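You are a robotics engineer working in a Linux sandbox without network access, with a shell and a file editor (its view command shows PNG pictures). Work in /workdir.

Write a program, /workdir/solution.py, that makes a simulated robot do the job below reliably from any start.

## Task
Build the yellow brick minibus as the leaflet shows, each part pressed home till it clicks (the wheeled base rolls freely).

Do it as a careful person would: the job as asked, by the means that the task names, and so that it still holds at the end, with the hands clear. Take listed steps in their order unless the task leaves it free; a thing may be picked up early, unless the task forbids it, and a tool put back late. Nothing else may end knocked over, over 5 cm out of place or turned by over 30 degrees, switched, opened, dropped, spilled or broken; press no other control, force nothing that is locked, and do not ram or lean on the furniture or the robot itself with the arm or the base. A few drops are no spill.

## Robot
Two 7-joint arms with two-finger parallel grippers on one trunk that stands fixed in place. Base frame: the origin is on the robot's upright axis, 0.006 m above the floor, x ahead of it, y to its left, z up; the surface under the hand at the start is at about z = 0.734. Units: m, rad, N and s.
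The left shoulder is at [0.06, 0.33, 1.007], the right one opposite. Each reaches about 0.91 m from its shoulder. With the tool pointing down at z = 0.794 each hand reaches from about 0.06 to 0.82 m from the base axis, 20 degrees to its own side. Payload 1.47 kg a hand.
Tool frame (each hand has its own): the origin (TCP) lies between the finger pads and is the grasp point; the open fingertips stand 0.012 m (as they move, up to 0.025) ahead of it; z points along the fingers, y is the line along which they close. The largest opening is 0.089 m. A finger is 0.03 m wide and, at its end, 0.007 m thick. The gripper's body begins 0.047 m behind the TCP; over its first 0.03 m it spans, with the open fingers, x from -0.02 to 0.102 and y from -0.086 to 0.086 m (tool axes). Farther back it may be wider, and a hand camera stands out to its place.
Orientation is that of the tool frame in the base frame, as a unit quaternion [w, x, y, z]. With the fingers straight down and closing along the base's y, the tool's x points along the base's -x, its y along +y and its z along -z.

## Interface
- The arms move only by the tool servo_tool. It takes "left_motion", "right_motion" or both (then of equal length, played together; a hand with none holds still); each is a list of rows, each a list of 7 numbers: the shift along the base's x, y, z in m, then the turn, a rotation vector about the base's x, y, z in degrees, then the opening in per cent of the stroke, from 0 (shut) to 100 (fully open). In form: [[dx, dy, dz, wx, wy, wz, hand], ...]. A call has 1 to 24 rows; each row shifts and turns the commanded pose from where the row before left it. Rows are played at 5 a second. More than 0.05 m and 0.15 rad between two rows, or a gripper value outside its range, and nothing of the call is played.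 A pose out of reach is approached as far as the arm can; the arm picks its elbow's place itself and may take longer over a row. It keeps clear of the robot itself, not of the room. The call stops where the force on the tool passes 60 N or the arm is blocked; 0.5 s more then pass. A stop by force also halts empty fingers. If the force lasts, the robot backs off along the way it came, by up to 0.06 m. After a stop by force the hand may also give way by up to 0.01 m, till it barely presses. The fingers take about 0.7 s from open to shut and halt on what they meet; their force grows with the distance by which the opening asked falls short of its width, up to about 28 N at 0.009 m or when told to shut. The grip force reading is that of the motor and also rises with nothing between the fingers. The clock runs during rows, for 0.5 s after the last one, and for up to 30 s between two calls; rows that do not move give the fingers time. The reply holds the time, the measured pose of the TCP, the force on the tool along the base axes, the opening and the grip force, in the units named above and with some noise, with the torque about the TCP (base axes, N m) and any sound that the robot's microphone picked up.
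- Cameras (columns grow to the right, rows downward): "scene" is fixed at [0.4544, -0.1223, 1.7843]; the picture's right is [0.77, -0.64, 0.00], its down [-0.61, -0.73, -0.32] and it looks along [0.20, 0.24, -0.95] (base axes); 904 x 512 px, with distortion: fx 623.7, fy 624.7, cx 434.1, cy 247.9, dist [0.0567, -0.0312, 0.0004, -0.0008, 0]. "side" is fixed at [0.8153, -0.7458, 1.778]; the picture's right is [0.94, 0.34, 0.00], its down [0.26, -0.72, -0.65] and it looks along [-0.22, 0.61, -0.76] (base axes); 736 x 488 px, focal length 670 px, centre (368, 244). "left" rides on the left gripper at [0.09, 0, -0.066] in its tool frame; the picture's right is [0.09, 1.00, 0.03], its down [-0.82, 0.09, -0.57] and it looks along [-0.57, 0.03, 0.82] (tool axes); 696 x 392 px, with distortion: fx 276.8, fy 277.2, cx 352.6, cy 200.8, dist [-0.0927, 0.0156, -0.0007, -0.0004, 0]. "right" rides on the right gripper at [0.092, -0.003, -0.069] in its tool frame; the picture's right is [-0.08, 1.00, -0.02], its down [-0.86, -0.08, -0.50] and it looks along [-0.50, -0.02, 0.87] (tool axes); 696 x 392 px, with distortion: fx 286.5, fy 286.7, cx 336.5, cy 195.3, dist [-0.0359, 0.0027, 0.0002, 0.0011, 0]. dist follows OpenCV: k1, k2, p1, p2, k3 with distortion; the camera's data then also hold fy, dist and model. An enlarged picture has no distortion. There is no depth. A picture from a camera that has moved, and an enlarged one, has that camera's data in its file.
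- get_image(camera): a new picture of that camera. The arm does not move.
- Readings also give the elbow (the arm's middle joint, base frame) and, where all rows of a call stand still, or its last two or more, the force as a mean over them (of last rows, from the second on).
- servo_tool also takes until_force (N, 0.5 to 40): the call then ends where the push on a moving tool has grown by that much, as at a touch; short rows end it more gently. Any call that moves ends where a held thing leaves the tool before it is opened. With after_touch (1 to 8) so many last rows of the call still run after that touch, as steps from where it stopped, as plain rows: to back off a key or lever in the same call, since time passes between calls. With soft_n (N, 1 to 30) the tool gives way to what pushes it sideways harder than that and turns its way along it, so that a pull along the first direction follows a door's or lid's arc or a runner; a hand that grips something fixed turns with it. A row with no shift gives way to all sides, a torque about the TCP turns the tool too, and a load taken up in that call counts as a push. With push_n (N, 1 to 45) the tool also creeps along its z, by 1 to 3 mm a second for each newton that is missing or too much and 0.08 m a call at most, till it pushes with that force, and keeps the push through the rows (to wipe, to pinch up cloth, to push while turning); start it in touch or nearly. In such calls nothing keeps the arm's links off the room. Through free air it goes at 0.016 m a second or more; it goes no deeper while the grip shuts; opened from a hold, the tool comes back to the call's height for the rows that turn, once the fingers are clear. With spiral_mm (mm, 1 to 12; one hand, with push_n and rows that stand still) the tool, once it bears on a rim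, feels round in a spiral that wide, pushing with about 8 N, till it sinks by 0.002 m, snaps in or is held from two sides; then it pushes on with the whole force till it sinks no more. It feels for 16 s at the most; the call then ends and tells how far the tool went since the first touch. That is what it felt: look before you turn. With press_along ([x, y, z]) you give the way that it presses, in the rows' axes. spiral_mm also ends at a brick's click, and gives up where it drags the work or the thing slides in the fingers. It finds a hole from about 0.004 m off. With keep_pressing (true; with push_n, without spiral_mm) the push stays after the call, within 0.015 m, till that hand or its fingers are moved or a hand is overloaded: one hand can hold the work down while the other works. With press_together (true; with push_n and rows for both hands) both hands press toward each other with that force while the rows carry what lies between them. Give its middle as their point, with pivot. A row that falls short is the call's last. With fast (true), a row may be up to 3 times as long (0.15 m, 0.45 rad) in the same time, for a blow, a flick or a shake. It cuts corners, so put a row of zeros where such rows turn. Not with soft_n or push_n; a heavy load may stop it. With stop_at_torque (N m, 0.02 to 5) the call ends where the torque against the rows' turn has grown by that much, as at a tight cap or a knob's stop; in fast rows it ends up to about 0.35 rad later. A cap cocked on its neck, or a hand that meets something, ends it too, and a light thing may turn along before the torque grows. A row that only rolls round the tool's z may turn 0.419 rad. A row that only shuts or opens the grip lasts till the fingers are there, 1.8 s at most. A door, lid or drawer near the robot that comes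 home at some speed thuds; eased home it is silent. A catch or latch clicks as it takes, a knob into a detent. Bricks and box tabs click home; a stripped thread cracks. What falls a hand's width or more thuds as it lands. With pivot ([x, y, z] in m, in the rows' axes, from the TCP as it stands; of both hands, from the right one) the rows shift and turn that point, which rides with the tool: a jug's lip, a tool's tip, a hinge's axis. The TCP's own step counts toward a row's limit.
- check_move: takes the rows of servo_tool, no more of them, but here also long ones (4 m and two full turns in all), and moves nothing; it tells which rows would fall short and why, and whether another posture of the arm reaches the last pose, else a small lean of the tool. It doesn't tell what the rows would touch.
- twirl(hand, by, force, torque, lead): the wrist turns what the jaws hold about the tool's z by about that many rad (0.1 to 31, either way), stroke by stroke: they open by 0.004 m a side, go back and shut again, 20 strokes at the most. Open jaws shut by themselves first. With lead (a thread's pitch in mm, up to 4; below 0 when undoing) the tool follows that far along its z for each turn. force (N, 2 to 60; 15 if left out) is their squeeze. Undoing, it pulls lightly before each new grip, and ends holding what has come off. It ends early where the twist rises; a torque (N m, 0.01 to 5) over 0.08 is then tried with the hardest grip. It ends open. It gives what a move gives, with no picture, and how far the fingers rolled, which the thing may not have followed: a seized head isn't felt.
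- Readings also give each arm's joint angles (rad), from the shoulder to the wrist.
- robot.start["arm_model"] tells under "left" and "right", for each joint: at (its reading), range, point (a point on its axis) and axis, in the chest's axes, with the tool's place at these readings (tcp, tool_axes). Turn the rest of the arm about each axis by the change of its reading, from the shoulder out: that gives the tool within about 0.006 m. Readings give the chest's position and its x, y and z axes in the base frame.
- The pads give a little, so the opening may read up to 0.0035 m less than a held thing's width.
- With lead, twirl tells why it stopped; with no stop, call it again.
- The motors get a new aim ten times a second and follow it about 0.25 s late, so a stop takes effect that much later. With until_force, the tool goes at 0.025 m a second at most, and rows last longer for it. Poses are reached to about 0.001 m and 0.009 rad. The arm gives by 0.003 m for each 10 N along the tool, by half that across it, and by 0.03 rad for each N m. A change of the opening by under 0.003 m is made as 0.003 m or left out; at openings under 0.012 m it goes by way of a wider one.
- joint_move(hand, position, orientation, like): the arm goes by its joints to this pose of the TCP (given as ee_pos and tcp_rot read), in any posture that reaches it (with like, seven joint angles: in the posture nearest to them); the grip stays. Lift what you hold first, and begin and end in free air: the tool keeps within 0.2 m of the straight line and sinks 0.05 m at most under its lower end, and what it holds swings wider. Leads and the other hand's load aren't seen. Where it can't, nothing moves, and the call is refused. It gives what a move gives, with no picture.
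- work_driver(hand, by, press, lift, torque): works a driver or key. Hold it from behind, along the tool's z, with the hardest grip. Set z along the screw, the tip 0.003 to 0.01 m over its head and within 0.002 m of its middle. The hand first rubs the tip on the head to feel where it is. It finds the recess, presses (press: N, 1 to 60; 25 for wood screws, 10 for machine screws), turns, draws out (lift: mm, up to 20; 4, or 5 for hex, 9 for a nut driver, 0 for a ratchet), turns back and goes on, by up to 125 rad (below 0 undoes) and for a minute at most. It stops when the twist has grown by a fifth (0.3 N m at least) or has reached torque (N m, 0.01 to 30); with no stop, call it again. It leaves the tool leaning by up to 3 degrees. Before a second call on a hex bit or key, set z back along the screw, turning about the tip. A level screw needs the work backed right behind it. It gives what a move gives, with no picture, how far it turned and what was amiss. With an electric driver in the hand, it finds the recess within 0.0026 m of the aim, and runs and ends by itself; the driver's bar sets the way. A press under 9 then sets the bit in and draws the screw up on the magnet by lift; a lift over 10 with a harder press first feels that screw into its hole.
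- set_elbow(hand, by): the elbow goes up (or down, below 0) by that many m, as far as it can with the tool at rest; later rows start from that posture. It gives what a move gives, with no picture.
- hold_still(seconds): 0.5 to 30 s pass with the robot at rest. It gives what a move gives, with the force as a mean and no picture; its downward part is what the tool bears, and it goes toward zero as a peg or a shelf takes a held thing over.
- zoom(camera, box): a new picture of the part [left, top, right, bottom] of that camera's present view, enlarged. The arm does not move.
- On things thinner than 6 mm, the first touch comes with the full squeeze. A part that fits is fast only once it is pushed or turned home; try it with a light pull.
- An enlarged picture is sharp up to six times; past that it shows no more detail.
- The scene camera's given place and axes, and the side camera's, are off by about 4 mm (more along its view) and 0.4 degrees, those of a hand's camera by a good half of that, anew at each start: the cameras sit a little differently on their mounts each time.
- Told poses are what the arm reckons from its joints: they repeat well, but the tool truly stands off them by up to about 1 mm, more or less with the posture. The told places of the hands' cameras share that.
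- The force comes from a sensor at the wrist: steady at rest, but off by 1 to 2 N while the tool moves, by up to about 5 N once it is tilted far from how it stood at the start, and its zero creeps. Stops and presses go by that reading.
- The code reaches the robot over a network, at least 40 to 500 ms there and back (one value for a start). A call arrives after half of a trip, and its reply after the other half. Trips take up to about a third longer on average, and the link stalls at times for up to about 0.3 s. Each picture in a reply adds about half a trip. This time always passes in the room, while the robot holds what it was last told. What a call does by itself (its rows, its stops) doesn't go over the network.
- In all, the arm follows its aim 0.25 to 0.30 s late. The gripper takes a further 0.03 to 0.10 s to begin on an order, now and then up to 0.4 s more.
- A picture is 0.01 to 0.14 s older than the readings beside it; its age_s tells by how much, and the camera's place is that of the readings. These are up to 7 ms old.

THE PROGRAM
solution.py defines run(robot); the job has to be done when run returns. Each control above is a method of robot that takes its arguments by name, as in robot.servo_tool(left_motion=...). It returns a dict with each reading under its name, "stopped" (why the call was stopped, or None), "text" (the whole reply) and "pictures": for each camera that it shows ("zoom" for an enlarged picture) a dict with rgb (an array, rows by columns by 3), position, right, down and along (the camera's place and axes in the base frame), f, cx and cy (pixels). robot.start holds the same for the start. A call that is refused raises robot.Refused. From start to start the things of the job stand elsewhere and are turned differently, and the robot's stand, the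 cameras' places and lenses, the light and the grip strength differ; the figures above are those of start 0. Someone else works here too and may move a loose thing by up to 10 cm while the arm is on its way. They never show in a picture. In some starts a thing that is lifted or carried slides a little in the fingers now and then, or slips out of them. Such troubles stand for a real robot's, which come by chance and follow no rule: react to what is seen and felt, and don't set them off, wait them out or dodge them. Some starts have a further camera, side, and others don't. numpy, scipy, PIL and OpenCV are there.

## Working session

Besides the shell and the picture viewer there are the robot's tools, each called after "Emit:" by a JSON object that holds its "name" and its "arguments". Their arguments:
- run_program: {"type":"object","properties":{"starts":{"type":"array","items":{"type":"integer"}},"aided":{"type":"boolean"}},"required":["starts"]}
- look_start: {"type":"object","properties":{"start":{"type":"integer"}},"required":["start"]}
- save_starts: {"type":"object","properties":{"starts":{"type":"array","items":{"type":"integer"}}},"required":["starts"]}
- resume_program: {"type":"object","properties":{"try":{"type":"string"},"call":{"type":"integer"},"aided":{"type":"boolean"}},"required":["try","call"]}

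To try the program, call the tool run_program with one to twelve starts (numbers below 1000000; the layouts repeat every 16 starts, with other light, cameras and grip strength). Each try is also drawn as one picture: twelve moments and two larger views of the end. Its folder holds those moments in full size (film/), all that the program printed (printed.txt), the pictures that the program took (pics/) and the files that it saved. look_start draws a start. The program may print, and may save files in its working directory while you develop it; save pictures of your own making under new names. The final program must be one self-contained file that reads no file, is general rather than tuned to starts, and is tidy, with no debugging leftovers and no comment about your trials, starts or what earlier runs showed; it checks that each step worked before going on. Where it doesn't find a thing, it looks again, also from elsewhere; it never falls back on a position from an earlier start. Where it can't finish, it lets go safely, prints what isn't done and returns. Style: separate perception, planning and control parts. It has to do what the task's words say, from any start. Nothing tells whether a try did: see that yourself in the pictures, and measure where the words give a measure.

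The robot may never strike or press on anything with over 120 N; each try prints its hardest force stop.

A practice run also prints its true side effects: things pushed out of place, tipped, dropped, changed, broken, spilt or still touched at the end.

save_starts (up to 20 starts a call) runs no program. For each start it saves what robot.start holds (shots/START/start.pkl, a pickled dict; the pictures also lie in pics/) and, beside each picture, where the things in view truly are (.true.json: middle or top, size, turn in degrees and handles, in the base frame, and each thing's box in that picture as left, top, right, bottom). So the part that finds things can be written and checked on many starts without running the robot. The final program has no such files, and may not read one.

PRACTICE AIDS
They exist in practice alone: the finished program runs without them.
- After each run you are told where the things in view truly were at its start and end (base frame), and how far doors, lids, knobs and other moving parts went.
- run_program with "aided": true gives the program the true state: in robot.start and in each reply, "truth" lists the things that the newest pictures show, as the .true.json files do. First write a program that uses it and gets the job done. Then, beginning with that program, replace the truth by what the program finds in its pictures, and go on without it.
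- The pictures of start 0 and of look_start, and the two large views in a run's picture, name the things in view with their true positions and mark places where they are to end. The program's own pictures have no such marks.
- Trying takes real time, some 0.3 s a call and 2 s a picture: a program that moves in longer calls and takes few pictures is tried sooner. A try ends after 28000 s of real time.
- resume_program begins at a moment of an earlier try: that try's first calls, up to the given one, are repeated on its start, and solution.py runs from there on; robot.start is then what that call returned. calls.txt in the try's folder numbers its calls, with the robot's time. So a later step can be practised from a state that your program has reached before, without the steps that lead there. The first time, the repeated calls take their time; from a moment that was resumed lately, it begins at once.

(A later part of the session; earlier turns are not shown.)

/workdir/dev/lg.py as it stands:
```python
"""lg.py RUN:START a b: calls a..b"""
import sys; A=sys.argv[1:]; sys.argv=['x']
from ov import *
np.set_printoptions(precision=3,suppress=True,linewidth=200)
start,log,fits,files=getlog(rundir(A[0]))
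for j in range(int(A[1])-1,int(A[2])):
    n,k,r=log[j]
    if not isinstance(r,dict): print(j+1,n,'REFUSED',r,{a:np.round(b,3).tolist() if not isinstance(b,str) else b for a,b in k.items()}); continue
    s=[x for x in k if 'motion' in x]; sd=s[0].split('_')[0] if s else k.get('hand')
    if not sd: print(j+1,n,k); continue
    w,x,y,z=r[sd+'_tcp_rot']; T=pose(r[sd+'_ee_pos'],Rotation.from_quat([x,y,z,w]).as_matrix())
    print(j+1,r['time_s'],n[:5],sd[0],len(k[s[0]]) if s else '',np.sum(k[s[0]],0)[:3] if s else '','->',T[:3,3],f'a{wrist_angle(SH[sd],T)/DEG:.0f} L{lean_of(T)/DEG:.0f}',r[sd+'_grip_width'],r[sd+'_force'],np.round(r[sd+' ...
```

Emit:
{"name": "run_program", "arguments": {"starts": [67,68,69,70,71,72]}}

```text
start 67: the program ran to its end; ended at 1817 s after 877 calls; force stops 1, the hardest at 60 N; side effects: none; picture: runs/029_start67/film.png
truly, at the start (base frame, m): dark grey wheeled base middle [0.666, 0.071, 0.766], turned -42.0 degrees; yellow two-by-four brick middle [0.627, 0.356, 0.764], turned -86.0 degrees; yellow two-by-four brick middle [0.627, -0.14, 0.764], turned -92.0 degrees; white two-by-four brick middle [0.726, -0.179, 0.764], turned 172.0 degrees; yellow two-by-four sloped brick middle [0.691, 0.423, 0.764], turned -33.0 degrees; blue one-by-four window frame middle [0.759, 0.419, 0.773], turned 80.0 degrees; blue one-by-two window frame middle [0.674, 0.242, 0.773], turned -15.0 degrees; blue one-by-two window frame middle [0.575, -0.285, 0.773], turned 174.0 degrees; blue one-by-four window frame middle [0.709, 0.311, 0.773], turned -3.0 degrees; yellow two-by-four brick middle [0.814, 0.354, 0.764], turned 152.0 degrees; white two-by-four brick middle [0.731, 0.254, 0.764], turned 115.0 degrees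; yellow two-by-four brick middle [0.627, -0.332, 0.764], turned -50.0 degrees; orange round brick middle [0.594, -0.219, 0.764], turned 148.0 degrees; right brick tray middle [0.703, -0.241, 0.756], turned -105.0 degrees; toy wheel middle [0.603, 0.074, 0.762], turned to -0.0 degrees (shut 0.0, open 360.0); toy wheel middle [0.675, 0.009, 0.762], turned to -0.0 degrees (shut 0.0, open 360.0)
truly, at the end (base frame, m): dark grey wheeled base middle [0.443, 0.002, 0.766], turned -88.0 degrees; yellow two-by-four brick middle [0.457, 0.035, 0.792], turned -88.0 degrees; yellow two-by-four brick middle [0.425, 0.034, 0.792], turned -88.0 degrees; white two-by-four brick middle [0.443, -0.014, 0.792], turned -178.0 degrees; yellow two-by-four sloped brick middle [0.445, -0.046, 0.792], turned -88.0 degrees; blue one-by-four window frame middle [0.444, -0.022, 0.82], turned 2.0 degrees; blue one-by-two window frame middle [0.418, 0.017, 0.82], turned -88.0 degrees; blue one-by-two window frame middle [0.466, 0.019, 0.82], turned 92.0 degrees; blue one-by-four window frame middle [0.44, 0.058, 0.82], turned 2.0 degrees; yellow two-by-four brick middle [0.441, 0.05, 0.849], turned -178.0 degrees; white two-by-four brick middle [0.442, 0.018, 0.849], turned 3.0 degrees; yellow two-by-four brick middle [0.443, -0.014, 0.849], turned -177.0 degrees; orange round brick middle [0.443, -0.014, 0.868], turned 2.0 degrees
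truly, parts that move: toy wheel turns from 0 (shut) to 360 (open) degrees: -0 at the start, -0 to -0 on the way, -0 at the end; toy wheel turns from 0 (shut) to 360 (open) degrees: -0 at the start, -0 to -0 on the way, -0 at the end; toy wheel turns from 0 (shut) to 360 (open) degrees: -0 at the start, -0 to -0 on the way, -0 at the end; toy wheel turns from 0 (shut) to 360 (open) degrees: -0 at the start, -0 to -0 on the way, -0 at the end; toy wheel turns from 0 (shut) to 360 (open) degrees: -0.2 at the start, -0.2 to -0.2 on the way, -0.2 at the end; toy wheel turns from 0 (shut) to 360 (open) degrees: 7.5 at the start, 7.5 to 7.5 on the way, 7.5 at the end; toy wheel turns from 0 (shut) to 360 (open) degrees: -1.2 at the start, -1.2 to -1.2 on the way, -1.2 at the end; toy wheel turns from 0 (shut) to 360 (open) degrees: -0.4 at the start, -0.4 to -0.4 on the way, -0.4 at the end

start 68: the program ran to its end; ended at 916 s after 464 calls; force stops 0; side effects: none; picture: runs/029_start68/film.png
truly, at the start (base frame, m): dark grey wheeled base middle [0.631, 0.089, 0.761], turned -11.0 degrees; yellow two-by-four brick middle [0.633, 0.468, 0.758], turned -63.0 degrees; yellow two-by-four brick middle [0.732, -0.26, 0.758], turned 156.0 degrees; white two-by-four brick middle [0.7, -0.084, 0.758], turned 124.0 degrees; yellow two-by-four sloped brick middle [0.664, 0.285, 0.758], turned -144.0 degrees; blue one-by-four window frame middle [0.719, 0.454, 0.768], turned -73.0 degrees; blue one-by-two window frame middle [0.703, 0.337, 0.768], turned -97.0 degrees; blue one-by-two window frame middle [0.643, -0.211, 0.768], turned 132.0 degrees; blue one-by-four window frame middle [0.631, 0.38, 0.768], turned 93.0 degrees; yellow two-by-four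 brick middle [0.567, 0.355, 0.758], turned 110.0 degrees; white two-by-four brick middle [0.561, 0.443, 0.758], turned 115.0 degrees; yellow two-by-four brick middle [0.778, -0.137, 0.758], turned 135.0 degrees; orange round brick middle [0.665, -0.152, 0.758], turned -132.0 degrees; toy wheel middle [0.576, 0.059, 0.757], turned to 0.0 degrees (shut 0.0, open 360.0); toy wheel middle [0.591, 0.138, 0.757], turned to 0.0 degrees (shut 0.0, open 360.0); left brick tray middle [0.678, 0.376, 0.751], turned -81.0 degrees
truly, at the end (base frame, m): dark grey wheeled base middle [0.478, 0.002, 0.761], turned -91.0 degrees; yellow two-by-four brick middle [0.479, 0.05, 0.844], turned 179.0 degrees; yellow two-by-four brick middle [0.463, 0.034, 0.786], turned -91.0 degrees; white two-by-four brick middle [0.478, 0.018, 0.844], turned 179.0 degrees; yellow two-by-four sloped brick middle [0.477, -0.046, 0.786], turned -91.0 degrees; blue one-by-four window frame middle [0.478, -0.022, 0.815], turned 179.0 degrees; blue one-by-two window frame middle [0.454, 0.018, 0.815], turned -91.0 degrees; blue one-by-two window frame middle [0.502, 0.018, 0.815], turned 89.0 degrees; blue one-by-four window frame middle [0.479, 0.058, 0.815], turned 179.0 degrees; yellow two-by-four brick middle [0.495, 0.034, 0.786], turned 89.0 degrees; white two-by-four brick middle [0.478, -0.014, 0.786], turned -1.0 degrees; yellow two-by-four brick middle [0.478, -0.014, 0.844], turned 179.0 degrees; orange round brick middle [0.478, -0.014, 0.863], turned -91.0 degrees
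truly, parts that move: toy wheel turns from 0 (shut) to 360 (open) degrees: 0 at the start, -0.1 to 0 on the way, -0.1 at the end; toy wheel turns from 0 (shut) to 360 (open) degrees: 0 at the start, 0 to 0 on the way, 0 at the end; toy wheel turns from 0 (shut) to 360 (open) degrees: 0 at the start, 0 to 0 on the way, 0 at the end; toy wheel turns from 0 (shut) to 360 (open) degrees: 0 at the start, 0 to 0 on the way, 0 at the end; toy wheel turns from 0 (shut) to 360 (open) degrees: 3 at the start, 3 to 3 on the way, 3 at the end; toy wheel turns from 0 (shut) to 360 (open) degrees: -1.3 at the start, -1.3 to -1.3 on the way, -1.3 at the end; toy wheel turns from 0 (shut) to 360 (open) degrees: 2 at the start, 2 to 2 on the way, 2 at the end; toy wheel turns from 0 (shut) to 360 (open) degrees: -2.7 at the start, -2.7 to -2.7 on the way, -2.7 at the end

start 69: the program ran to its end; ended at 1057 s after 618 calls; force stops 0; side effects: none; picture: runs/029_start69/film.png
truly, at the start (base frame, m): dark grey wheeled base middle [0.536, 0.135, 0.768], turned 14.0 degrees; yellow two-by-four brick middle [0.711, 0.486, 0.765], turned -151.0 degrees; yellow two-by-four brick middle [0.645, -0.188, 0.765], turned -134.0 degrees; white two-by-four brick middle [0.688, -0.036, 0.765], turned 120.0 degrees; yellow two-by-four sloped brick middle [0.569, 0.53, 0.765], turned -82.0 degrees; blue one-by-four window frame middle [0.628, 0.435, 0.775], turned -157.0 degrees; blue one-by-two window frame middle [0.587, 0.293, 0.775], turned -116.0 degrees; blue one-by-two window frame middle [0.55, -0.248, 0.775], turned -160.0 degrees; blue one-by-four window frame middle [0.567, 0.393, 0.775], turned 79.0 degrees; yellow two-by-four brick middle [0.588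, -0.293, 0.765], turned 10.0 degrees; white two-by-four brick middle [0.666, 0.386, 0.765], turned -129.0 degrees; yellow two-by-four brick middle [0.534, 0.335, 0.765], turned 111.0 degrees; orange round brick middle [0.535, -0.147, 0.765], turned 62.0 degrees; toy wheel middle [0.479, 0.162, 0.764], turned to 0.0 degrees (shut 0.0, open 360.0); toy wheel middle [0.498, 0.084, 0.764], turned to 0.0 degrees (shut 0.0, open 360.0); toy wheel middle [0.574, 0.185, 0.764], turned to 0.0 degrees (shut 0.0, open 360.0)
truly, at the end (base frame, m): dark grey wheeled base middle [0.414, 0.086, 0.768], turned -89.0 degrees; yellow two-by-four brick middle [0.413, 0.134, 0.851], turned -179.0 degrees; yellow two-by-four brick middle [0.398, 0.118, 0.793], turned -89.0 degrees; white two-by-four brick middle [0.414, 0.102, 0.851], turned 1.0 degrees; yellow two-by-four sloped brick middle [0.415, 0.038, 0.793], turned -89.0 degrees; blue one-by-four window frame middle [0.415, 0.062, 0.822], turned -179.0 degrees; blue one-by-two window frame middle [0.39, 0.102, 0.822], turned -89.0 degrees; blue one-by-two window frame middle [0.438, 0.102, 0.822], turned -89.0 degrees; blue one-by-four window frame middle [0.413, 0.142, 0.822], turned -179.0 degrees; yellow two-by-four brick middle [0.415, 0.07, 0.851], turned -179.0 degrees; white two-by-four brick middle [0.414, 0.07, 0.793], turned -179.0 degrees; yellow two-by-four brick middle [0.43, 0.118, 0.793], turned 91.0 degrees; orange round brick middle [0.415, 0.07, 0.87], turned 91.0 degrees; crayons middle [0.444, -0.706, 0.759], turned -3.0 degrees; left brick tray middle [0.625, 0.417, 0.758], turned -89.0 degrees; toy wheel middle [0.373, 0.134, 0.764], turned to 3.8 degrees (shut 0.0, open 360.0)
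truly, parts that move: toy wheel turns from 0 (shut) to 360 (open) degrees: 0 at the start, 0 to 0.1 on the way, 0.1 at the end; toy wheel turns from 0 (shut) to 360 (open) degrees: 0 at the start, 0 to 0 on the way, 0 at the end; toy wheel turns from 0 (shut) to 360 (open) degrees: 0 at the start, -0.1 to 0 on the way, -0.1 at the end; toy wheel turns from 0 (shut) to 360 (open) degrees: 0 at the start, -11.7 to 18 on the way, 3.8 at the end; toy wheel turns from 0 (shut) to 360 (open) degrees: 0 at the start, -0.7 to 0 on the way, -0.7 at the end; toy wheel turns from 0 (shut) to 360 (open) degrees: -0.3 at the start, -0.3 to -0.3 on the way, -0.3 at the end; toy wheel turns from 0 (shut) to 360 (open) degrees: -0.8 at the start, -0.8 to -0.8 on the way, -0.8 at the end; toy wheel turns from 0 (shut) to 360 (open) degrees: 0.1 at the start, 0.1 to 0.1 on the way, 0.1 at the end

start 70: the program ran to its end; ended at 1318 s after 811 calls; force stops 0; side effects: minibus on the floor; picture: runs/029_start70/film.png
truly, at the start (base frame, m): dark grey wheeled base middle [0.506, -0.044, 0.763], turned -12.0 degrees; yellow two-by-four brick middle [0.534, 0.325, 0.761], turned 49.0 degrees; yellow two-by-four brick middle [0.62, 0.37, 0.761], turned 27.0 degrees; white two-by-four brick middle [0.501, -0.217, 0.761], turned 81.0 degrees; yellow two-by-four sloped brick middle [0.635, -0.393, 0.761], turned -101.0 degrees; blue one-by-four window frame middle [0.591, -0.196, 0.77], turned -24.0 degrees; blue one-by-two window frame middle [0.557, -0.425, 0.77], turned 52.0 degrees; blue one-by-two window frame middle [0.498, 0.238, 0.77], turned 34.0 degrees; blue one-by-four window frame middle [0.574, -0.24, 0.77], turned -41.0 degrees; yellow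 two-by-four brick middle [0.502, -0.292, 0.761], turned -177.0 degrees; white two-by-four brick middle [0.617, 0.285, 0.761], turned 168.0 degrees; yellow two-by-four brick middle [0.624, -0.309, 0.761], turned 76.0 degrees; orange round brick middle [0.68, 0.337, 0.761], turned 101.0 degrees; toy wheel middle [0.466, 0.006, 0.759], turned to 0.0 degrees (shut 0.0, open 360.0); toy wheel middle [0.449, -0.073, 0.759], turned to 0.0 degrees (shut 0.0, open 360.0); left brick tray middle [0.593, -0.315, 0.753], turned -87.0 degrees
truly, at the end (base frame, m): dark grey wheeled base middle [0.455, -0.031, 0.763], turned -90.0 degrees; yellow two-by-four brick middle [0.471, -0.063, 0.789], turned 90.0 degrees; yellow two-by-four brick middle [0.439, -0.063, 0.789], turned 90.0 degrees; white two-by-four brick middle [0.455, -0.047, 0.847], turned -179.0 degrees; yellow two-by-four sloped brick middle [0.455, 0.017, 0.789], turned 90.0 degrees; blue one-by-four window frame middle [0.455, -0.007, 0.818], turned 0.0 degrees; blue one-by-two window frame middle [0.479, -0.047, 0.818], turned 90.0 degrees; blue one-by-two window frame middle [0.431, -0.047, 0.818], turned 90.0 degrees; blue one-by-four window frame middle [0.455, -0.087, 0.818], turned -180.0 degrees; yellow two-by-four brick middle [0.455, -0.015, 0.846], turned -180.0 degrees; white two-by-four brick middle [0.455, -0.015, 0.789], turned 0.0 degrees; yellow two-by-four brick middle [0.455, -0.079, 0.847], turned 0.0 degrees; orange round brick middle [0.464, -0.143, 0.021], turned -41.0 degrees; left brick tray middle [0.593, -0.315, 0.753], turned -87.0 degrees; right brick tray middle [0.613, 0.263, 0.753], turned -91.0 degrees
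truly, parts that move: toy wheel turns from 0 (shut) to 360 (open) degrees: 0 at the start, 0 to 0 on the way, 0 at the end; toy wheel turns from 0 (shut) to 360 (open) degrees: 0 at the start, 0 to 0 on the way, 0 at the end; toy wheel turns from 0 (shut) to 360 (open) degrees: 0 at the start, 0 to 0 on the way, 0 at the end; toy wheel turns from 0 (shut) to 360 (open) degrees: 0 at the start, 0 to 0 on the way, 0 at the end; toy wheel turns from 0 (shut) to 360 (open) degrees: 2.3 at the start, 2.3 to 2.3 on the way, 2.3 at the end; toy wheel turns from 0 (shut) to 360 (open) degrees: -0 at the start, -0 to -0 on the way, -0 at the end; toy wheel turns from 0 (shut) to 360 (open) degrees: -0.5 at the start, -0.5 to -0.5 on the way, -0.5 at the end; toy wheel turns from 0 (shut) to 360 (open) degrees: 0 at the start, 0 to 0 on the way, 0 at the end

start 71: the program ran to its end; ended at 1221 s after 679 calls; force stops 0; side effects: none; picture: runs/029_start71/film.png
truly, at the start (base frame, m): dark grey wheeled base middle [0.631, 0.064, 0.761], turned 79.0 degrees; yellow two-by-four brick middle [0.532, 0.453, 0.759], turned -111.0 degrees; yellow two-by-four brick middle [0.633, 0.272, 0.759], turned -26.0 degrees; white two-by-four brick middle [0.661, -0.145, 0.759], turned -71.0 degrees; yellow two-by-four sloped brick middle [0.519, -0.175, 0.759], turned -65.0 degrees; blue one-by-four window frame middle [0.667, 0.47, 0.769], turned 136.0 degrees; blue one-by-two window frame middle [0.592, 0.447, 0.769], turned 127.0 degrees; blue one-by-two window frame middle [0.53, -0.31, 0.769], turned 29.0 degrees; blue one-by-four window frame middle [0.59, 0.375, 0.769], turned 94.0 degrees; yellow two-by-four brick middle [0.653, 0.339,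 0.759], turned 104.0 degrees; white two-by-four brick middle [0.522, 0.349, 0.759], turned 73.0 degrees; yellow two-by-four brick middle [0.637, -0.299, 0.759], turned 11.0 degrees; orange round brick middle [0.508, -0.276, 0.759], turned 98.0 degrees; toy wheel middle [0.601, 0.12, 0.757], turned to 0.0 degrees (shut 0.0, open 360.0); toy wheel middle [0.583, 0.023, 0.757], turned to 0.0 degrees (shut 0.0, open 360.0); left brick tray middle [0.634, 0.353, 0.751], turned -95.0 degrees
truly, at the end (base frame, m): 
truly, parts that move: toy wheel turns from 0 (shut) to 360 (open) degrees: 0 at the start, -1.1 to 0 on the way, -1.1 at the end; toy wheel turns from 0 (shut) to 360 (open) degrees: 0 at the start, 0 to 0 on the way, 0 at the end; toy wheel turns from 0 (shut) to 360 (open) degrees: 0 at the start, -20.9 to 6.2 on the way, -20.9 at the end; toy wheel turns from 0 (shut) to 360 (open) degrees: 0 at the start, 0 to 0 on the way, 0 at the end; toy wheel turns from 0 (shut) to 360 (open) degrees: 0 at the start, 0 to 0 on the way, 0 at the end; toy wheel turns from 0 (shut) to 360 (open) degrees: 4.7 at the start, 4.7 to 4.7 on the way, 4.7 at the end; toy wheel turns from 0 (shut) to 360 (open) degrees: -1.7 at the start, -1.7 to -1.7 on the way, -1.7 at the end; toy wheel turns from 0 (shut) to 360 (open) degrees: -1.2 at the start, -1.2 to -1.2 on the way, -1.2 at the end

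start 72: the program ran to its end; ended at 2675 s after 1218 calls; force stops 0; side effects: none; picture: runs/029_start72/film.png
truly, at the start (base frame, m): dark grey wheeled base middle [0.685, 0.053, 0.754], turned 109.0 degrees; yellow two-by-four brick middle [0.741, -0.152, 0.752], turned -18.0 degrees; yellow two-by-four brick middle [0.715, -0.296, 0.752], turned 74.0 degrees; white two-by-four brick middle [0.618, -0.191, 0.752], turned 171.0 degrees; yellow two-by-four sloped brick middle [0.791, 0.291, 0.752], turned 22.0 degrees; blue one-by-four window frame middle [0.674, 0.459, 0.761], turned -85.0 degrees; blue one-by-two window frame middle [0.595, 0.296, 0.761], turned -120.0 degrees; blue one-by-two window frame middle [0.622, -0.327, 0.761], turned -24.0 degrees; blue one-by-four window frame middle [0.686, 0.251, 0.761], turned -126.0 degrees; yellow two-by-four brick middle [0.768, 0.448, 0.752], turned 150.0 degrees; white two-by-four brick middle [0.693, 0.351, 0.752], turned 132.0 degrees; yellow two-by-four brick middle [0.638, 0.414, 0.752], turned -69.0 degrees; orange round brick middle [0.611, -0.277, 0.752], turned -177.0 degrees; toy wheel middle [0.664, -0.007, 0.75], turned to -0.0 degrees (shut 0.0, open 360.0); toy wheel middle [0.631, 0.086, 0.75], turned to -0.0 degrees (shut 0.0, open 360.0); right brick tray middle [0.728, -0.26, 0.744], turned -84.0 degrees
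truly, at the end (base frame, m): dark grey wheeled base middle [0.471, 0.0, 0.754], turned 90.0 degrees; yellow two-by-four brick middle [0.69, -0.131, 0.76], turned -55.0 degrees; yellow two-by-four brick middle [0.455, 0.032, 0.78], turned 90.0 degrees; white two-by-four brick middle [0.471, -0.016, 0.78], turned 180.0 degrees; yellow two-by-four sloped brick middle [0.471, -0.048, 0.78], turned -90.0 degrees; blue one-by-four window frame middle [0.471, 0.056, 0.808], turned 0.0 degrees; blue one-by-two window frame middle [0.495, 0.016, 0.808], turned 90.0 degrees; blue one-by-two window frame middle [0.447, 0.016, 0.808], turned -90.0 degrees; blue one-by-four window frame middle [0.471, -0.024, 0.808], turned 180.0 degrees; yellow two-by-four brick middle [0.471, 0.048, 0.837], turned 180.0 degrees; white two-by-four brick middle [0.471, 0.016, 0.837], turned 180.0 degrees; yellow two-by-four brick middle [0.487, 0.032, 0.78], turned -90.0 degrees; orange round brick middle [0.612, -0.279, 0.752], turned -177.0 degrees
truly, parts that move: toy wheel turns from 0 (shut) to 360 (open) degrees: -0 at the start, -0 to -0 on the way, -0 at the end; toy wheel turns from 0 (shut) to 360 (open) degrees: -0 at the start, -0 to -0 on the way, -0 at the end; toy wheel turns from 0 (shut) to 360 (open) degrees: -0 at the start, -0 to -0 on the way, -0 at the end; toy wheel turns from 0 (shut) to 360 (open) degrees: -0 at the start, -0 to -0 on the way, -0 at the end; toy wheel turns from 0 (shut) to 360 (open) degrees: -2.9 at the start, -2.9 to -2.9 on the way, -2.9 at the end; toy wheel turns from 0 (shut) to 360 (open) degrees: -2.2 at the start, -2.2 to -2.2 on the way, -2.2 at the end; toy wheel turns from 0 (shut) to 360 (open) degrees: 0.3 at the start, 0.3 to 0.3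 on the way, 0.3 at the end; toy wheel turns from 0 (shut) to 360 (open) degrees: -3.4 at the start, -3.4 to -3.4 on the way, -3.4 at the end
```

```bash
cd /workdir; for d in runs/029_*; do echo "== $d"; grep -E "SETBACK|DROP|Giving|Not done|is built|pop|Traceback|real |passe|60 N" $d/printed.txt | cut -c1-130 | sed 's/ h-\?[0-9.]* t[0-9.]* w [0-9.]*//'; done
```

```text
== runs/029_start67
 68   146 DROP yellow brick [ 597.2 -111.3  833.5] rel bus [104. 136.  60.]
 68   146 SETBACK the yellow brick slipped out of the fingers
118   233 DROP yellow brick [513.2 -42.  844.2] rel bus [37. 50. 70.]
118   233 SETBACK the yellow brick slipped out of the fingers
192   373 DROP yellow slope [507.9  36.7 841.8] rel bus [-40.  44.  67.]
192   373 SETBACK the yellow slope slipped out of the fingers
261   519 DROP wide window [711.2 310.5 843. ] rel bus [-320.  240.   69.]
261   519 SETBACK the wide window slipped out of the fingers
337   665 DROP small window [489.4   2.6 902.6] rel bus [ -4.  27. 128.]
337   665 SETBACK the small window slipped out of the fingers
370   756    ! ['heard: pop'] None
414   851    ! ['heard: pop'] None
492   996 DROP yellow brick [653.9 361.8 839.5] rel bus [-352.  222.   64.]
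492   996 SETBACK the yellow brick slipped out of the fingers
546  1096 DROP white brick [731.1 252.7 863.2] rel bus [-241.  297.   88.]
546  1096 SETBACK the white brick slipped out of the fingers
610  1231 DROP yellow brick [473.  191.2 941.2] rel bus [-187.   38.  166.]
610  1231 SETBACK the yellow brick slipped out of the fingers
636  1314 SETBACK the yellow brick slipped out of the fingers
687  1397 DROP orange round brick [485.6 -71.9 906.4] rel bus [ 75.  39. 132.]
687  1397 SETBACK the orange round brick slipped out of the fingers
750  1551 SETBACK the orange round brick is not where it was
752  1562 SETBACK the robot refused joint_move: it found no way there; nothing moved
753  1564    ! [] stopped in row 5 (left hand): the force on the tool passed its limit at 60 N (the readings are from after the st
810  1702 SETBACK the orange round brick slipped out of the fingers
833  1741 SETBACK the fingers did not get hold of the orange round brick
The minibus is built.
real 2480 cpu 409
== runs/029_start68
270   498 DROP yellow brick [516.1 157.4 876.7] rel bus [-151.   35.  106.]
270   498 SETBACK the yellow brick slipped out of the fingers
394   768 DROP yellow brick [ 702.9 -118.5  898.3] rel bus [123. 227. 126.]
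394   768 SETBACK the yellow brick slipped out of the fingers
The minibus is built.
real 1319 cpu 188
== runs/029_start69
346   488 DROP white brick [474.9  67.8 912.6] rel bus [ 24.  61. 137.]
346   488 SETBACK the white brick slipped out of the fingers
408   638 SETBACK the white brick is not where it was
461   778 SETBACK the white brick is not where it was
545   967    ! ['heard: pop'] None
547   969    ! ['heard: pop'] None
The minibus is built.
real 2188 cpu 756
== runs/029_start70
 72   130 DROP yellow brick [533.9 325.  830. ] rel bus [356. -77.  58.]
 72   130 SETBACK the yellow brick slipped out of the fingers
138   217 SETBACK the fingers did not get hold of the yellow brick
461   661 DROP orange round brick [511.6  73.4 905. ] rel bus [104. -58. 132.]
461   661 SETBACK the orange round brick slipped out of the fingers
510   761 SETBACK the orange round brick slipped out of the fingers
580   896 SETBACK the orange round brick is not where it was
635   996 SETBACK the orange round brick is not where it was
689  1088 SETBACK the orange round brick is not where it was
750  1199 SETBACK the orange round brick is not where it was
808  1308 SETBACK the orange round brick is not where it was
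808  1308 SETBACK too many setbacks in a row
Giving up: too many setbacks in a row.
Not done: roof light.
real 1820 cpu 244
== runs/029_start71
 72   146 DROP yellow brick [437.3  58.5 836.2] rel bus [-20. -10.  66.]
 72   146 SETBACK the yellow brick slipped out of the fingers
194   377 DROP yellow brick [494.2  98.3 839.3] rel bus [-62.  46.  69.]
194   377 SETBACK the yellow brick slipped out of the fingers
326   581 DROP small window [495.2 223.  881.5] rel bus [-187.   50.  111.]
326   581 SETBACK the small window slipped out of the fingers
452   781 DROP white brick [499.  251.7 893.8] rel bus [-217.   55.  124.]
452   781 SETBACK the white brick slipped out of the fingers
520   932 DROP yellow brick [544.8 448.7 831.8] rel bus [-415.  103.   62.]
520   932 SETBACK the yellow brick slipped out of the fingers
570  1007 DROP orange round brick [ 508.5 -274.5  899.9] rel bus [308.  59. 128.]
570  1007 SETBACK the orange round brick slipped out of the fingers
The minibus is built.
real 1938 cpu 375
== runs/029_start72
 92   186 SETBACK the fingers did not get hold of the yellow brick
118   235 DROP yellow brick [ 638.9 -120.3  834.7] rel bus [125. 168.  71.]
118   235 SETBACK the yellow brick slipped out of the fingers
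191   391 DROP white brick [523.2  68.1 829.8] rel bus [-62.  51.  67.]
191   391 SETBACK the white brick slipped out of the fingers
330   657 DROP wide window [611.  184.9 838. ] rel bus [-182.  140.   75.]
330   657 SETBACK the wide window slipped out of the fingers
414   835 DROP small window [459.9  55.6 875.7] rel bus [-54. -11. 112.]
414   835 SETBACK the small window slipped out of the fingers
492   996 SETBACK no small window is to be seen
557  1144 SETBACK no small window is to be seen
712  1501 DROP yellow brick [454.1 410.5 853.7] rel bus [-408.  -17.   92.]
712  1501 SETBACK the yellow brick slipped out of the fingers
827  1765 DROP white brick [507.3 150.9 893.8] rel bus [-148.   37.  131.]
827  1765 SETBACK the white brick slipped out of the fingers
931  2023    ! ['heard: pop'] None
953  2062 SETBACK the fingers did not get hold of the yellow brick
984  2133 SETBACK the fingers did not get hold of the yellow brick
1046  2267 SETBACK the fingers did not get hold of the yellow brick
1109  2412 SETBACK the fingers did not get hold of the yellow brick
1132  2470 SETBACK the yellow brick is not where it was
1159  2537 SETBACK the yellow brick is not where it was
1215  2669 SETBACK the yellow brick is not where it was
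1215  2669 SETBACK too many setbacks in a row
Giving up: too many setbacks in a row.
Not done: front roof brick, roof light.
real 4653 cpu 1864
```

```bash
cd /workdir && awk '$1>=687 && $1<=850' runs/029_start67/printed.txt | grep -v "detect \[\]\|SEATED\|press \[" | cut -c1-175; cd dev; python3 lg.py 29:67 738 757 | cut -c1-200
```

```text
687  1397 DROP orange round brick [485.6 -71.9 906.4] h15.1 t0.1 w 0.0 rel bus [ 75.  39. 132.]
687  1397 SETBACK the orange round brick slipped out of the fingers
697  1401   detect ['orange ro 0.47 LYING', 'orange ro 0.47 LYING', 'orange ro 0.46 LYING', 'orange ro 0.46 LYING', 'orange ro 0.46 LYING', 'orange ro 0.45 LYING', 'orange ro 
697  1401   detect ['orange ro 0.53 LYING', 'orange ro 0.50 LYING', 'orange ro 0.49 LYING', 'orange ro 0.47 LYING', 'orange ro 0.46 LYING', 'orange ro 0.46 LYING', 'orange ro 
701  1444   CHECKED 11 clicks 11 missing ['orange round brick']
703  1448   detect ['orange ro 0.62 LYING']
707  1460   detect ['orange ro 0.56 LYING', 'orange ro 0.46 LYING']
711  1470   detect ['orange ro 0.49 LYING']
721  1491   detect ['orange ro 0.49 LYING']
743  1534   detect ['orange ro 0.45 LYING']
745  1540   detect ['orange ro 0.52 LYING']
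745  1540 STEP 11 roof light
745  1540   pick left cost 45.9 direct False w 23 open 41 at [ 309.  -462.4  769. ] h-87.6 t88.0 grasp [-18.4  26.6   1.4] h23.0 t88.5
750  1551 SETBACK the orange round brick is not where it was
752  1562 REFUSED joint_move it found no way there; nothing moved
752  1562 SETBACK the robot refused joint_move: it found no way there; nothing moved
753  1564    ! [] stopped in row 5 (left hand): the force on the tool passed its limit at 60 N (the readings are from after the stop); the commanded pose is now the measured o
760  1564   detect ['orange ro 0.52 LYING', 'orange ro 0.48 LYING', 'orange ro 0.47 LYING']
760  1564   detect ['orange ro 0.47 LYING', 'orange ro 0.45 LYING', 'orange ro 0.45 LYING', 'orange ro 0.44 LYING']
764  1590   CHECKED 11 clicks 11 missing ['orange round brick']
785  1642   detect ['orange ro 0.53 LYING']
789  1652   detect ['orange ro 0.46 LYING']
799  1669   detect ['orange ro 0.45 LYING']
799  1669 STEP 11 roof light
799  1669   pick right cost 11.5 direct False w 32 open 50 at [598.   20.9 763.4] h-125.7 t90.0 grasp [-0.  20.4  8.3] h-90.0 t62.0
805  1687   close 0.61 [-1.06  1.49  0.13][-0.  -0.   1.3] up [ 0.  1. -0.]
805  1687   pick right cost 11.6 direct False w 32 open 50 at [596.9  22.4 763.5] h-124.4 t90.0 grasp [ 0.  20.4  8.3] h-90.0 t62.0
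809  1696   took w 31.7 err [ 0.43 -0.45  0.29][ 0.34  0.15 -0.06] F [ 0.1 -0.1  0. ]
809  1696   staging [464.  168.  758.1] h80.4 t2.2 up [0.   0.04 1.  ]
810  1702    ! [] stopped in row 5 (right hand): the held thing left the tool; the commanded pose is now the measured one
810  1702 SETBACK the orange round brick slipped out of the fingers
819  1706   detect ['orange ro 0.62']
823  1720   CHECKED 11 clicks 11 missing []
823  1720 STEP 11 roof light
823  1720   pick right cost 1.3 direct True w 32 open 50 at [627.2  -3.9 757.1] h59.8 t0.0 grasp [ 0.   0.  21.5] h-45.0 t0.0
827  1729   close 0.73 [-0.49  0.82  0.19][0.  0.  0.6] up [0. 0. 1.]
827  1729   pick right cost 1.3 direct True w 32 open 50 at [626.8  -3.1 757.3] h60.3 t0.0 grasp [ 0.   0.  21.5] h-45.0 t0.0
833  1741 SETBACK the fingers did not get hold of the orange round brick
842  1746   detect ['orange ro 0.70']
846  1760   CHECKED 11 clicks 11 missing []
846  1760 STEP 11 roof light
846  1760   pick right cost 3.2 direct True w 32 open 50 at [721.3 -36.6 757.3] h65.7 t0.0 grasp [-4.1  1.7 24.4] h-22.5 t14.0
849  1769   close 0.61 [0.24 1.35 1.09][-0.   0.  -0.3] up [-0. -0.  1.]
849  1769   pick right cost 3.2 direct True w 32 open 50 at [721.6 -35.3 758.4] h65.4 t0.0 grasp [-4.1  1.7 24.4] h-22.5 t14.0
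738 1528.3 servo l 10 [ 0.292 -0.094 -0.095] -> [0.612 0.363 0.927] a-0 L0 0.0887 [0.7, 0.1, -0.9]   
739 zoom {'camera': 'left', 'box': [173, 0, 508, 286]}
740 1530.5 servo l 4 [ 0.116 -0.002 -0.005] -> [0.729 0.361 0.921] a0 L15 0.0887 [0.3, -0.5, -0.4]   
741 zoom {'camera': 'left', 'box': [189, 2, 487, 302]}
742 1534.4 servo l 13 [-0.155  0.108 -0.019] -> [0.573 0.469 0.901] a52 L30 0.0887 [1.1, -0.2, -0.6]   
743 zoom {'camera': 'left', 'box': [159, 9, 495, 342]}
744 1540.2 servo l 5 [0.13  0.023 0.001] -> [0.704 0.491 0.903] a26 L30 0.0887 [0.7, -0.1, -0.4]   
745 zoom {'camera': 'left', 'box': [133, 0, 508, 363]}
746 1548.6 servo l 24 [-0.36  -0.84  -0.004] -> [ 0.344 -0.348  0.898] a-11 L37 0.0887 [0.7, -0.3, -0.8]   
747 1550.1 servo l 3 [-0.038 -0.089 -0.   ] -> [ 0.31  -0.436  0.896] a-15 L38 0.0887 [3.3, 0.8, -0.9]   
748 1551.3 servo l 1 [-0.005 -0.002 -0.037] -> [ 0.302 -0.44   0.86 ] a-15 L37 0.0887 [1.9, -0.1, -1.6]   
749 zoom {'camera': 'left', 'box': [165, 119, 435, 386]}
750 zoom {'camera': 'left', 'box': [28, 36, 513, 392]}
751 1561.8 servo l 4 [0.    0.    0.108] -> [ 0.301 -0.436  0.947] a-15 L36 0.0887 [-0.3, 5.9, -19.9]   
752 joint_move REFUSED it found no way there; nothing moved {'hand': 'left', 'position': [0.321, 0.456, 1.02], 'orientation': [0.0, 0.975, 0.223, 0.0], 'like': [-0.45, -0.7, 0.0, 2.35, 0.0, 1.0, 0.0]}
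753 1564.0 servo l 24 [0.014 0.599 0.049] -> [ 0.298 -0.374  0.949] a-14 L29 0.0887 [1.7, -0.6, -2.3]   stopped in row 5 (left hand): the force on the tool passed its limit at 60 N (the readings are f
754 zoom {'camera': 'scene', 'box': [0, 0, 904, 512]}
755 zoom {'camera': 'scene', 'box': [95, 0, 521, 241]}
756 zoom {'camera': 'scene', 'box': [95, 140, 521, 381]}
757 zoom {'camera': 'scene', 'box': [95, 270, 521, 512]}
```

```bash
cd /workdir && F='detect \[\]\|SEATED\|press \[\|CHECKED\|^Setback'; (awk '$1>=128 && $1<=160 || $1>=461 && $1<=512' runs/029_start70/printed.txt; echo; awk '$1>=610 && $1<=660' runs/029_start67/printed.txt; echo; awk '$1>=346 && $1<=525' runs/029_start69/printed.txt) | grep -v "$F" | cut -c1-150; cd dev; python3 lg.py 29:70 508 510 | cut -c1-200;  python3 lg.py 29:67 633 636 | cut -c1-200; python3 lg.py 29:70 133 138 | cut -c1-200
```

```text
130   200 STEP 1 left floor brick
130   200   pick left cost 2.9 direct True w 64 open 74 at [622.4 368.5 758.1] h26.3 t0.0 grasp [-0.  -2.5 16.9] h90.0 t0.0
132   206   detect ['white bri 0.73', 'orange ro 0.73']
132   206   close 0.70 [-1.89  1.19  0.09][-0.  -0.   0.3] up [ 0. -0.  1.]
132   206   pick left cost 3.1 direct True w 64 open 74 at [620.5 369.7 758.2] h26.7 t0.0 grasp [-0.  -2.5 16.9] h90.0 t0.0
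138   217 SETBACK the fingers did not get hold of the yellow brick
150   222   detect ['yellow br 0.77', 'yellow br 0.74', 'yellow br 0.72', 'white bri 0.74', 'wide wind 0.73', 'white bri 0.70', 'wide wind 0.72', 'yel
154   238 STEP 1 left floor brick
154   238   pick left cost 1.7 direct True w 64 open 82 at [545.2 335.6 758.2] h28.0 t0.0 grasp [ 0.   2.5 16.9] h-90.0 t0.0
158   246   detect ['white bri 0.77', 'small win 0.82']
158   246   close 0.74 [-2.2   0.93 -0.26][ 0.  -0.   0.1] up [0. 0. 1.]
158   246   pick left cost 1.7 direct True w 64 open 82 at [543.  336.5 757.9] h28.1 t0.0 grasp [ 0.   2.5 16.9] h-90.0 t0.0
461   661 DROP orange round brick [511.6  73.4 905. ] h-18.4 t0.3 w 0.0 rel bus [104. -58. 132.]
461   661 SETBACK the orange round brick slipped out of the fingers
473   665   detect ['orange ro 0.60 LYING', 'orange ro 0.53 LYING']
473   665   detect ['orange ro 0.63 LYING', 'orange ro 0.51 LYING', 'orange ro 0.57 LYING', 'orange ro 0.49 LYING', 'orange ro 0.48 LYING', 'orange ro
480   694   detect ['orange ro 0.68 LYING']
480   694 STEP 11 roof light
480   694   pick right cost 19.2 direct False w 32 open 50 at [505.4  60.9 759.1] h-62.2 t89.7 grasp [  4.2  15.7 -14.1] h-105.0 t89.7
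485   704   close 0.67 [-1.56 -0.13  0.45][-0.7  0.8 -0.2] up [0.26 0.96 0.01]
485   704   pick right cost 19.7 direct False w 32 open 50 at [503.8  60.8 759.6] h-62.2 t89.2 grasp [  4.4  16.  -13.8] h74.7 t89.2
489   712   took w 31.2 err [-0.25 -0.25 -0.3 ][-0.36  0.03  0.18] F [-0.1 -0.2 -0.1]
489   712   staging [376.  136.  761.3] h-34.0 t89.8 up [ 0.26  0.96 -0.  ]
496   729   pick left cost 10.7 direct False w 32 open 50 at [375.3 136.1 759.6] h-33.9 t89.9 grasp [ 5.4 19.8  8.3] h-105.4 t62.1
502   741   close 0.59 [1.54 2.8  0.78][-0.8 -0.8  0.5] up [0.28 0.96 0.  ]
502   741   pick left cost 10.7 direct False w 32 open 50 at [376.9 138.9 760.4] h-33.3 t89.9 grasp [ 5.8 19.6  8.4] h-106.5 t61.9
506   748   took w 31.5 err [ 0.16 -0.34  0.08][-0.03 -0.3  -0.04] F [-0.2 -0.3 -0.2]
506   748   staging [376.  136.  755.6] h135.0 t1.6 up [0.01 0.03 1.  ]
510   761    ! ['heard: thud'] stopped in row 6 (left hand): the held thing left the tool; the commanded pose is now the measured one
510   761 SETBACK the orange round brick slipped out of the fingers
512   762    ! ['heard: thud'] None

610  1231 DROP yellow brick [473.  191.2 941.2] h-68.5 t12.0 w 0.0 rel bus [-187.   38.  166.]
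610  1231 SETBACK the yellow brick slipped out of the fingers
619  1235   detect ['orange ro 0.70']
619  1235   detect ['yellow br 0.50 LYING']
619  1235   detect ['yellow br 0.59 LYING', 'yellow br 0.56 LYING', 'yellow br 0.45 LYING']
625  1282   detect ['yellow br 0.82 LYING']
627  1287   detect ['yellow br 0.81 LYING']
627  1287 STEP 10 front roof brick
627  1287   pick left cost 12.3 direct False w 64 open 82 at [602.2 151.  759.9] h130.6 t0.0 grasp [ -0.   -0.8 -13. ] h90.0 t28.0
630  1293   close 0.91 [ 0.38 -0.51  0.85][0. 0. 0.] up [-0.  0. -1.]
630  1293   pick left cost 12.2 direct False w 64 open 82 at [602.6 150.5 760.7] h130.7 t0.0 grasp [ -0.   -0.8 -13. ] h90.0 t28.0
634  1302   took w 63.5 err [-0.94  0.34 -0.64][-0.15  0.2  -0.32] F [-0.1  0.2 -0.1]
634  1302   staging [504.  224.  764.2] h16.5 t87.8 up [ 0.01  1.   -0.04]
636  1314    ! ['heard: thud'] stopped in row 18 (left hand): the held thing left the tool; the commanded pose is now the measured one
636  1314 SETBACK the yellow brick slipped out of the fingers
645  1318   detect ['yellow br 0.73', 'orange ro 0.70']
649  1334 STEP 10 front roof brick
649  1334   pick left cost 1.4 direct True w 64 open 82 at [640.3  84.8 757.3] h41.7 t0.0 grasp [ -0.  -14.   13.9] h-90.0 t0.0
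652  1340   close 0.73 [ 0.05  0.1  -0.22][ 0.   0.  -0.4] up [0. 0. 1.]
652  1340   pick left cost 1.4 direct True w 64 open 82 at [640.3  84.9 757.1] h41.3 t0.0 grasp [ -0.  -14.   13.9] h-90.0 t0.0
656  1349   took w 63.5 err [-0.02  0.22 -0.5 ][-0.11  0.3   0.28] F [0.1 0.6 2.3]
659  1354   sight q 0.63 0.67 off [ 3.32 -0.21 38.69][0.4 0.2 0.1] dheld [ 0.54  0.43 -0.37][-0.   0.1  0. ] bus [443.4   3.  774.8] h-87.7 t0.1 F [ 0

346   488 DROP white brick [474.9  67.8 912.6] h76.3 t14.2 w 0.0 rel bus [ 24.  61. 137.]
346   488 SETBACK the white brick slipped out of the fingers
356   491   detect ['yellow br 0.71', 'orange ro 0.70']
356   491   detect ['white bri 0.55 LYING', 'white bri 0.54 LYING', 'white bri 0.54 LYING', 'white bri 0.53 LYING', 'white bri 0.53 LYING', 'white bri
356   491   detect ['white bri 0.59 LYING', 'white bri 0.59 LYING', 'white bri 0.59 LYING', 'white bri 0.57 LYING', 'white bri 0.57 LYING', 'white bri
370   552   detect ['white bri 0.48 LYING']
380   574   detect ['white bri 0.53 LYING', 'white bri 0.49 LYING']
384   584   detect ['white bri 0.48 LYING', 'white bri 0.49 LYING']
388   594   detect ['white bri 0.51 LYING']
392   601   detect ['white bri 0.57 LYING', 'white bri 0.47 LYING', 'white bri 0.48 LYING']
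398   613   detect ['white bri 0.61 LYING', 'white bri 0.58 LYING', 'white bri 0.56 LYING']
402   622   detect ['white bri 0.67 LYING', 'white bri 0.46 LYING', 'white bri 0.49 LYING', 'white bri 0.45 LYING']
402   622 STEP 9 white roof brick
402   622   pick left cost 37.8 direct False w 32 open 50 at [780.3 349.5 781. ] h-167.4 t90.0 grasp [ 49.3  -0.  -24.4] h-0.0 t52.0
405   627   detect ['white bri 0.77 LYING', 'white bri 0.48 LYING', 'white bri 0.51 LYING', 'white bri 0.46 LYING', 'white bri 0.53 LYING', 'white bri
405   627   close 0.77 [-138.76  -84.52  -14.78][-61.2  73.6 -59.2] up [0. 1. 0.]
405   627   pick left cost 11.7 direct False w 64 open 82 at [641.6 265.  766.2] h1.5 t90.0 grasp [ 0.  29.5  6.2] h-90.0 t62.0
408   638 SETBACK the white brick is not where it was
418   645   detect ['yellow br 0.72', 'orange ro 0.72']
418   645   detect ['white bri 0.55 LYING', 'white bri 0.54 LYING', 'white bri 0.54 LYING', 'white bri 0.54 LYING', 'white bri 0.52 LYING', 'white bri
418   645   detect ['white bri 0.59 LYING', 'white bri 0.59 LYING', 'white bri 0.58 LYING', 'white bri 0.57 LYING', 'white bri 0.57 LYING', 'white bri
426   693   detect ['white bri 0.55 LYING', 'white bri 0.50 LYING']
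428   699   detect ['white bri 0.52 LYING']
430   705   detect ['white bri 0.73 LYING']
432   710   detect ['white bri 0.52 LYING', 'white bri 0.46 LYING']
438   724   detect ['white bri 0.62 LYING', 'white bri 0.48 LYING']
442   734   detect ['white bri 0.61 LYING', 'white bri 0.63 LYING', 'white bri 0.46 LYING']
448   748   detect ['white bri 0.49 LYING', 'white bri 0.50 LYING']
450   752   detect ['white bri 0.63 LYING', 'white bri 0.48 LYING']
458   772   detect ['white bri 0.62 LYING', 'white bri 0.58 LYING', 'white bri 0.53 LYING', 'white bri 0.47 LYING']
458   772 STEP 9 white roof brick
458   772   pick right cost 17.2 direct False w 32 open 50 at [ 636.8 -311.9  782. ] h-67.9 t90.0 grasp [32.3  0.  -0. ] h-180.0 t90.0
461   778 SETBACK the white brick is not where it was
470   785   detect ['yellow br 0.72', 'orange ro 0.72']
470   785   detect ['white bri 0.55 LYING', 'white bri 0.54 LYING', 'white bri 0.54 LYING', 'white bri 0.52 LYING', 'white bri 0.52 LYING', 'white bri
470   785   detect ['white bri 0.64 LYING', 'white bri 0.60 LYING', 'white bri 0.59 LYING', 'white bri 0.58 LYING', 'white bri 0.58 LYING', 'white bri
478   831   detect ['white bri 0.51 LYING', 'white bri 0.47 LYING']
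484   843   detect ['white bri 0.48 LYING']
490   859   detect ['white bri 0.66 LYING']
490   859 STEP 9 white roof brick
490   859   pick left cost 10.6 direct False w 32 open 50 at [544.3 184.6 755.8] h132.3 t0.0 grasp [ -8.3  -0.  -17. ] h180.0 t28.0
493   866   close 0.76 [ 1.01 -6.67  6.59][0.  0.  0.5] up [-0. -0. -1.]
493   866   pick left cost 10.6 direct False w 32 open 50 at [545.3 177.9 762.4] h132.8 t0.0 grasp [ -8.3  -0.  -17. ] h180.0 t28.0
500   877   took w 31.6 err [-0.21  0.13  0.44][-0.02 -0.42  0.02] F [ 0.  -0.3  0.2]
500   877   staging [400.  -80.  782.3] h-138.8 t88.4 up [-1.   -0.   -0.03]
508   898   pick right cost 10.3 direct False w 32 open 50 at [400.1 -80.1 780.4] h-144.0 t90.0 grasp [-36.5   0.    8.3] h-0.0 t62.0
512   908   close 0.76 [-0.41 -1.    1.47][ 0.  -0.  -0.4] up [-1. -0.  0.]
512   908   pick right cost 10.3 direct False w 32 open 50 at [399.7 -81.1 781.8] h18.2 t90.0 grasp [-36.5  -0.    8.3] h0.0 t62.0
516   915   took w 31.6 err [ 0.11 -0.68 -0.27][-0.05  0.08 -0.11] F [-0.3  0.4 -0.1]
516   915   staging [ 408.  -104.   761.1] h93.0 t2.1 up [-0.04  0.    1.  ]
524   935   pick left cost 0.7 direct True w 64 open 82 at [ 407.8 -103.7  765.3] h92.9 t0.0 grasp [-0.  -2.5 13.9] h-90.0 t0.0
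508 758.0 servo l 24 [-0.012 -0.004  0.   ] -> [0.361 0.127 0.907] a48 L-3 0.0315 [0.3, 0.0, -0.8]   
509 759.2 servo l 3 [-0.001 -0.     0.   ] -> [0.359 0.127 0.907] a62 L0 0.0315 [0.0, 0.0, -0.1]   
510 760.8 servo l 10 [-0.001 -0.001  0.   ] -> [0.359 0.126 0.906] a63 L32 0.0 [-0.7, -0.7, -0.7]  thud stopped in row 6 (left hand): the held thing left the tool; the commanded pose is now the measur
633 1300.2 servo l 2 [-0.    -0.    -0.005] -> [0.602 0.149 0.775] a59 L-28 0.0821 [1.0, 0.4, -0.2]   
634 1302.2 servo l 1 [0. 0. 0.] -> [0.602 0.149 0.775] a59 L-28 0.0635 [1.0, 0.3, -0.2]   
635 1309.1 servo l 6 [0.    0.    0.126] -> [0.602 0.15  0.901] a60 L-28 0.0635 [1.1, 0.1, -0.5]   
636 1313.5 servo l 22 [-0.102  0.088  0.   ] -> [0.519 0.223 0.9  ] a-41 L-5 0.0 [0.7, 0.5, -0.2]  thud stopped in row 18 (left hand): the held thing left the tool; the commanded pose is now the measu
133 209.1 servo l 4 [-0.001  0.    -0.019] -> [0.622 0.367 0.824] a113 L0 0.0735 [0.0, -0.1, -0.1]   
134 211.7 servo l 10 [-0.     0.    -0.044] -> [0.622 0.367 0.781] a113 L0 0.0735 [0.1, -0.1, 0.3]   
135 213.1 servo l 4 [ 0.     0.    -0.006] -> [0.622 0.367 0.775] a113 L-1 0.0735 [0.4, 0.0, -0.3]   
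136 214.5 servo l 1 [0. 0. 0.] -> [0.622 0.367 0.775] a113 L-1 0.0 [0.2, 0.1, -0.1]   
137 216.0 servo l 1 [0. 0. 0.] -> [0.621 0.367 0.775] a113 L-1 0.0739 [0.3, 0.0, -0.1]   
138 217.4 servo l 4 [0.   0.   0.06] -> [0.622 0.367 0.835] a113 L-1 0.0739 [-0.4, -0.1, 0.0]   
```

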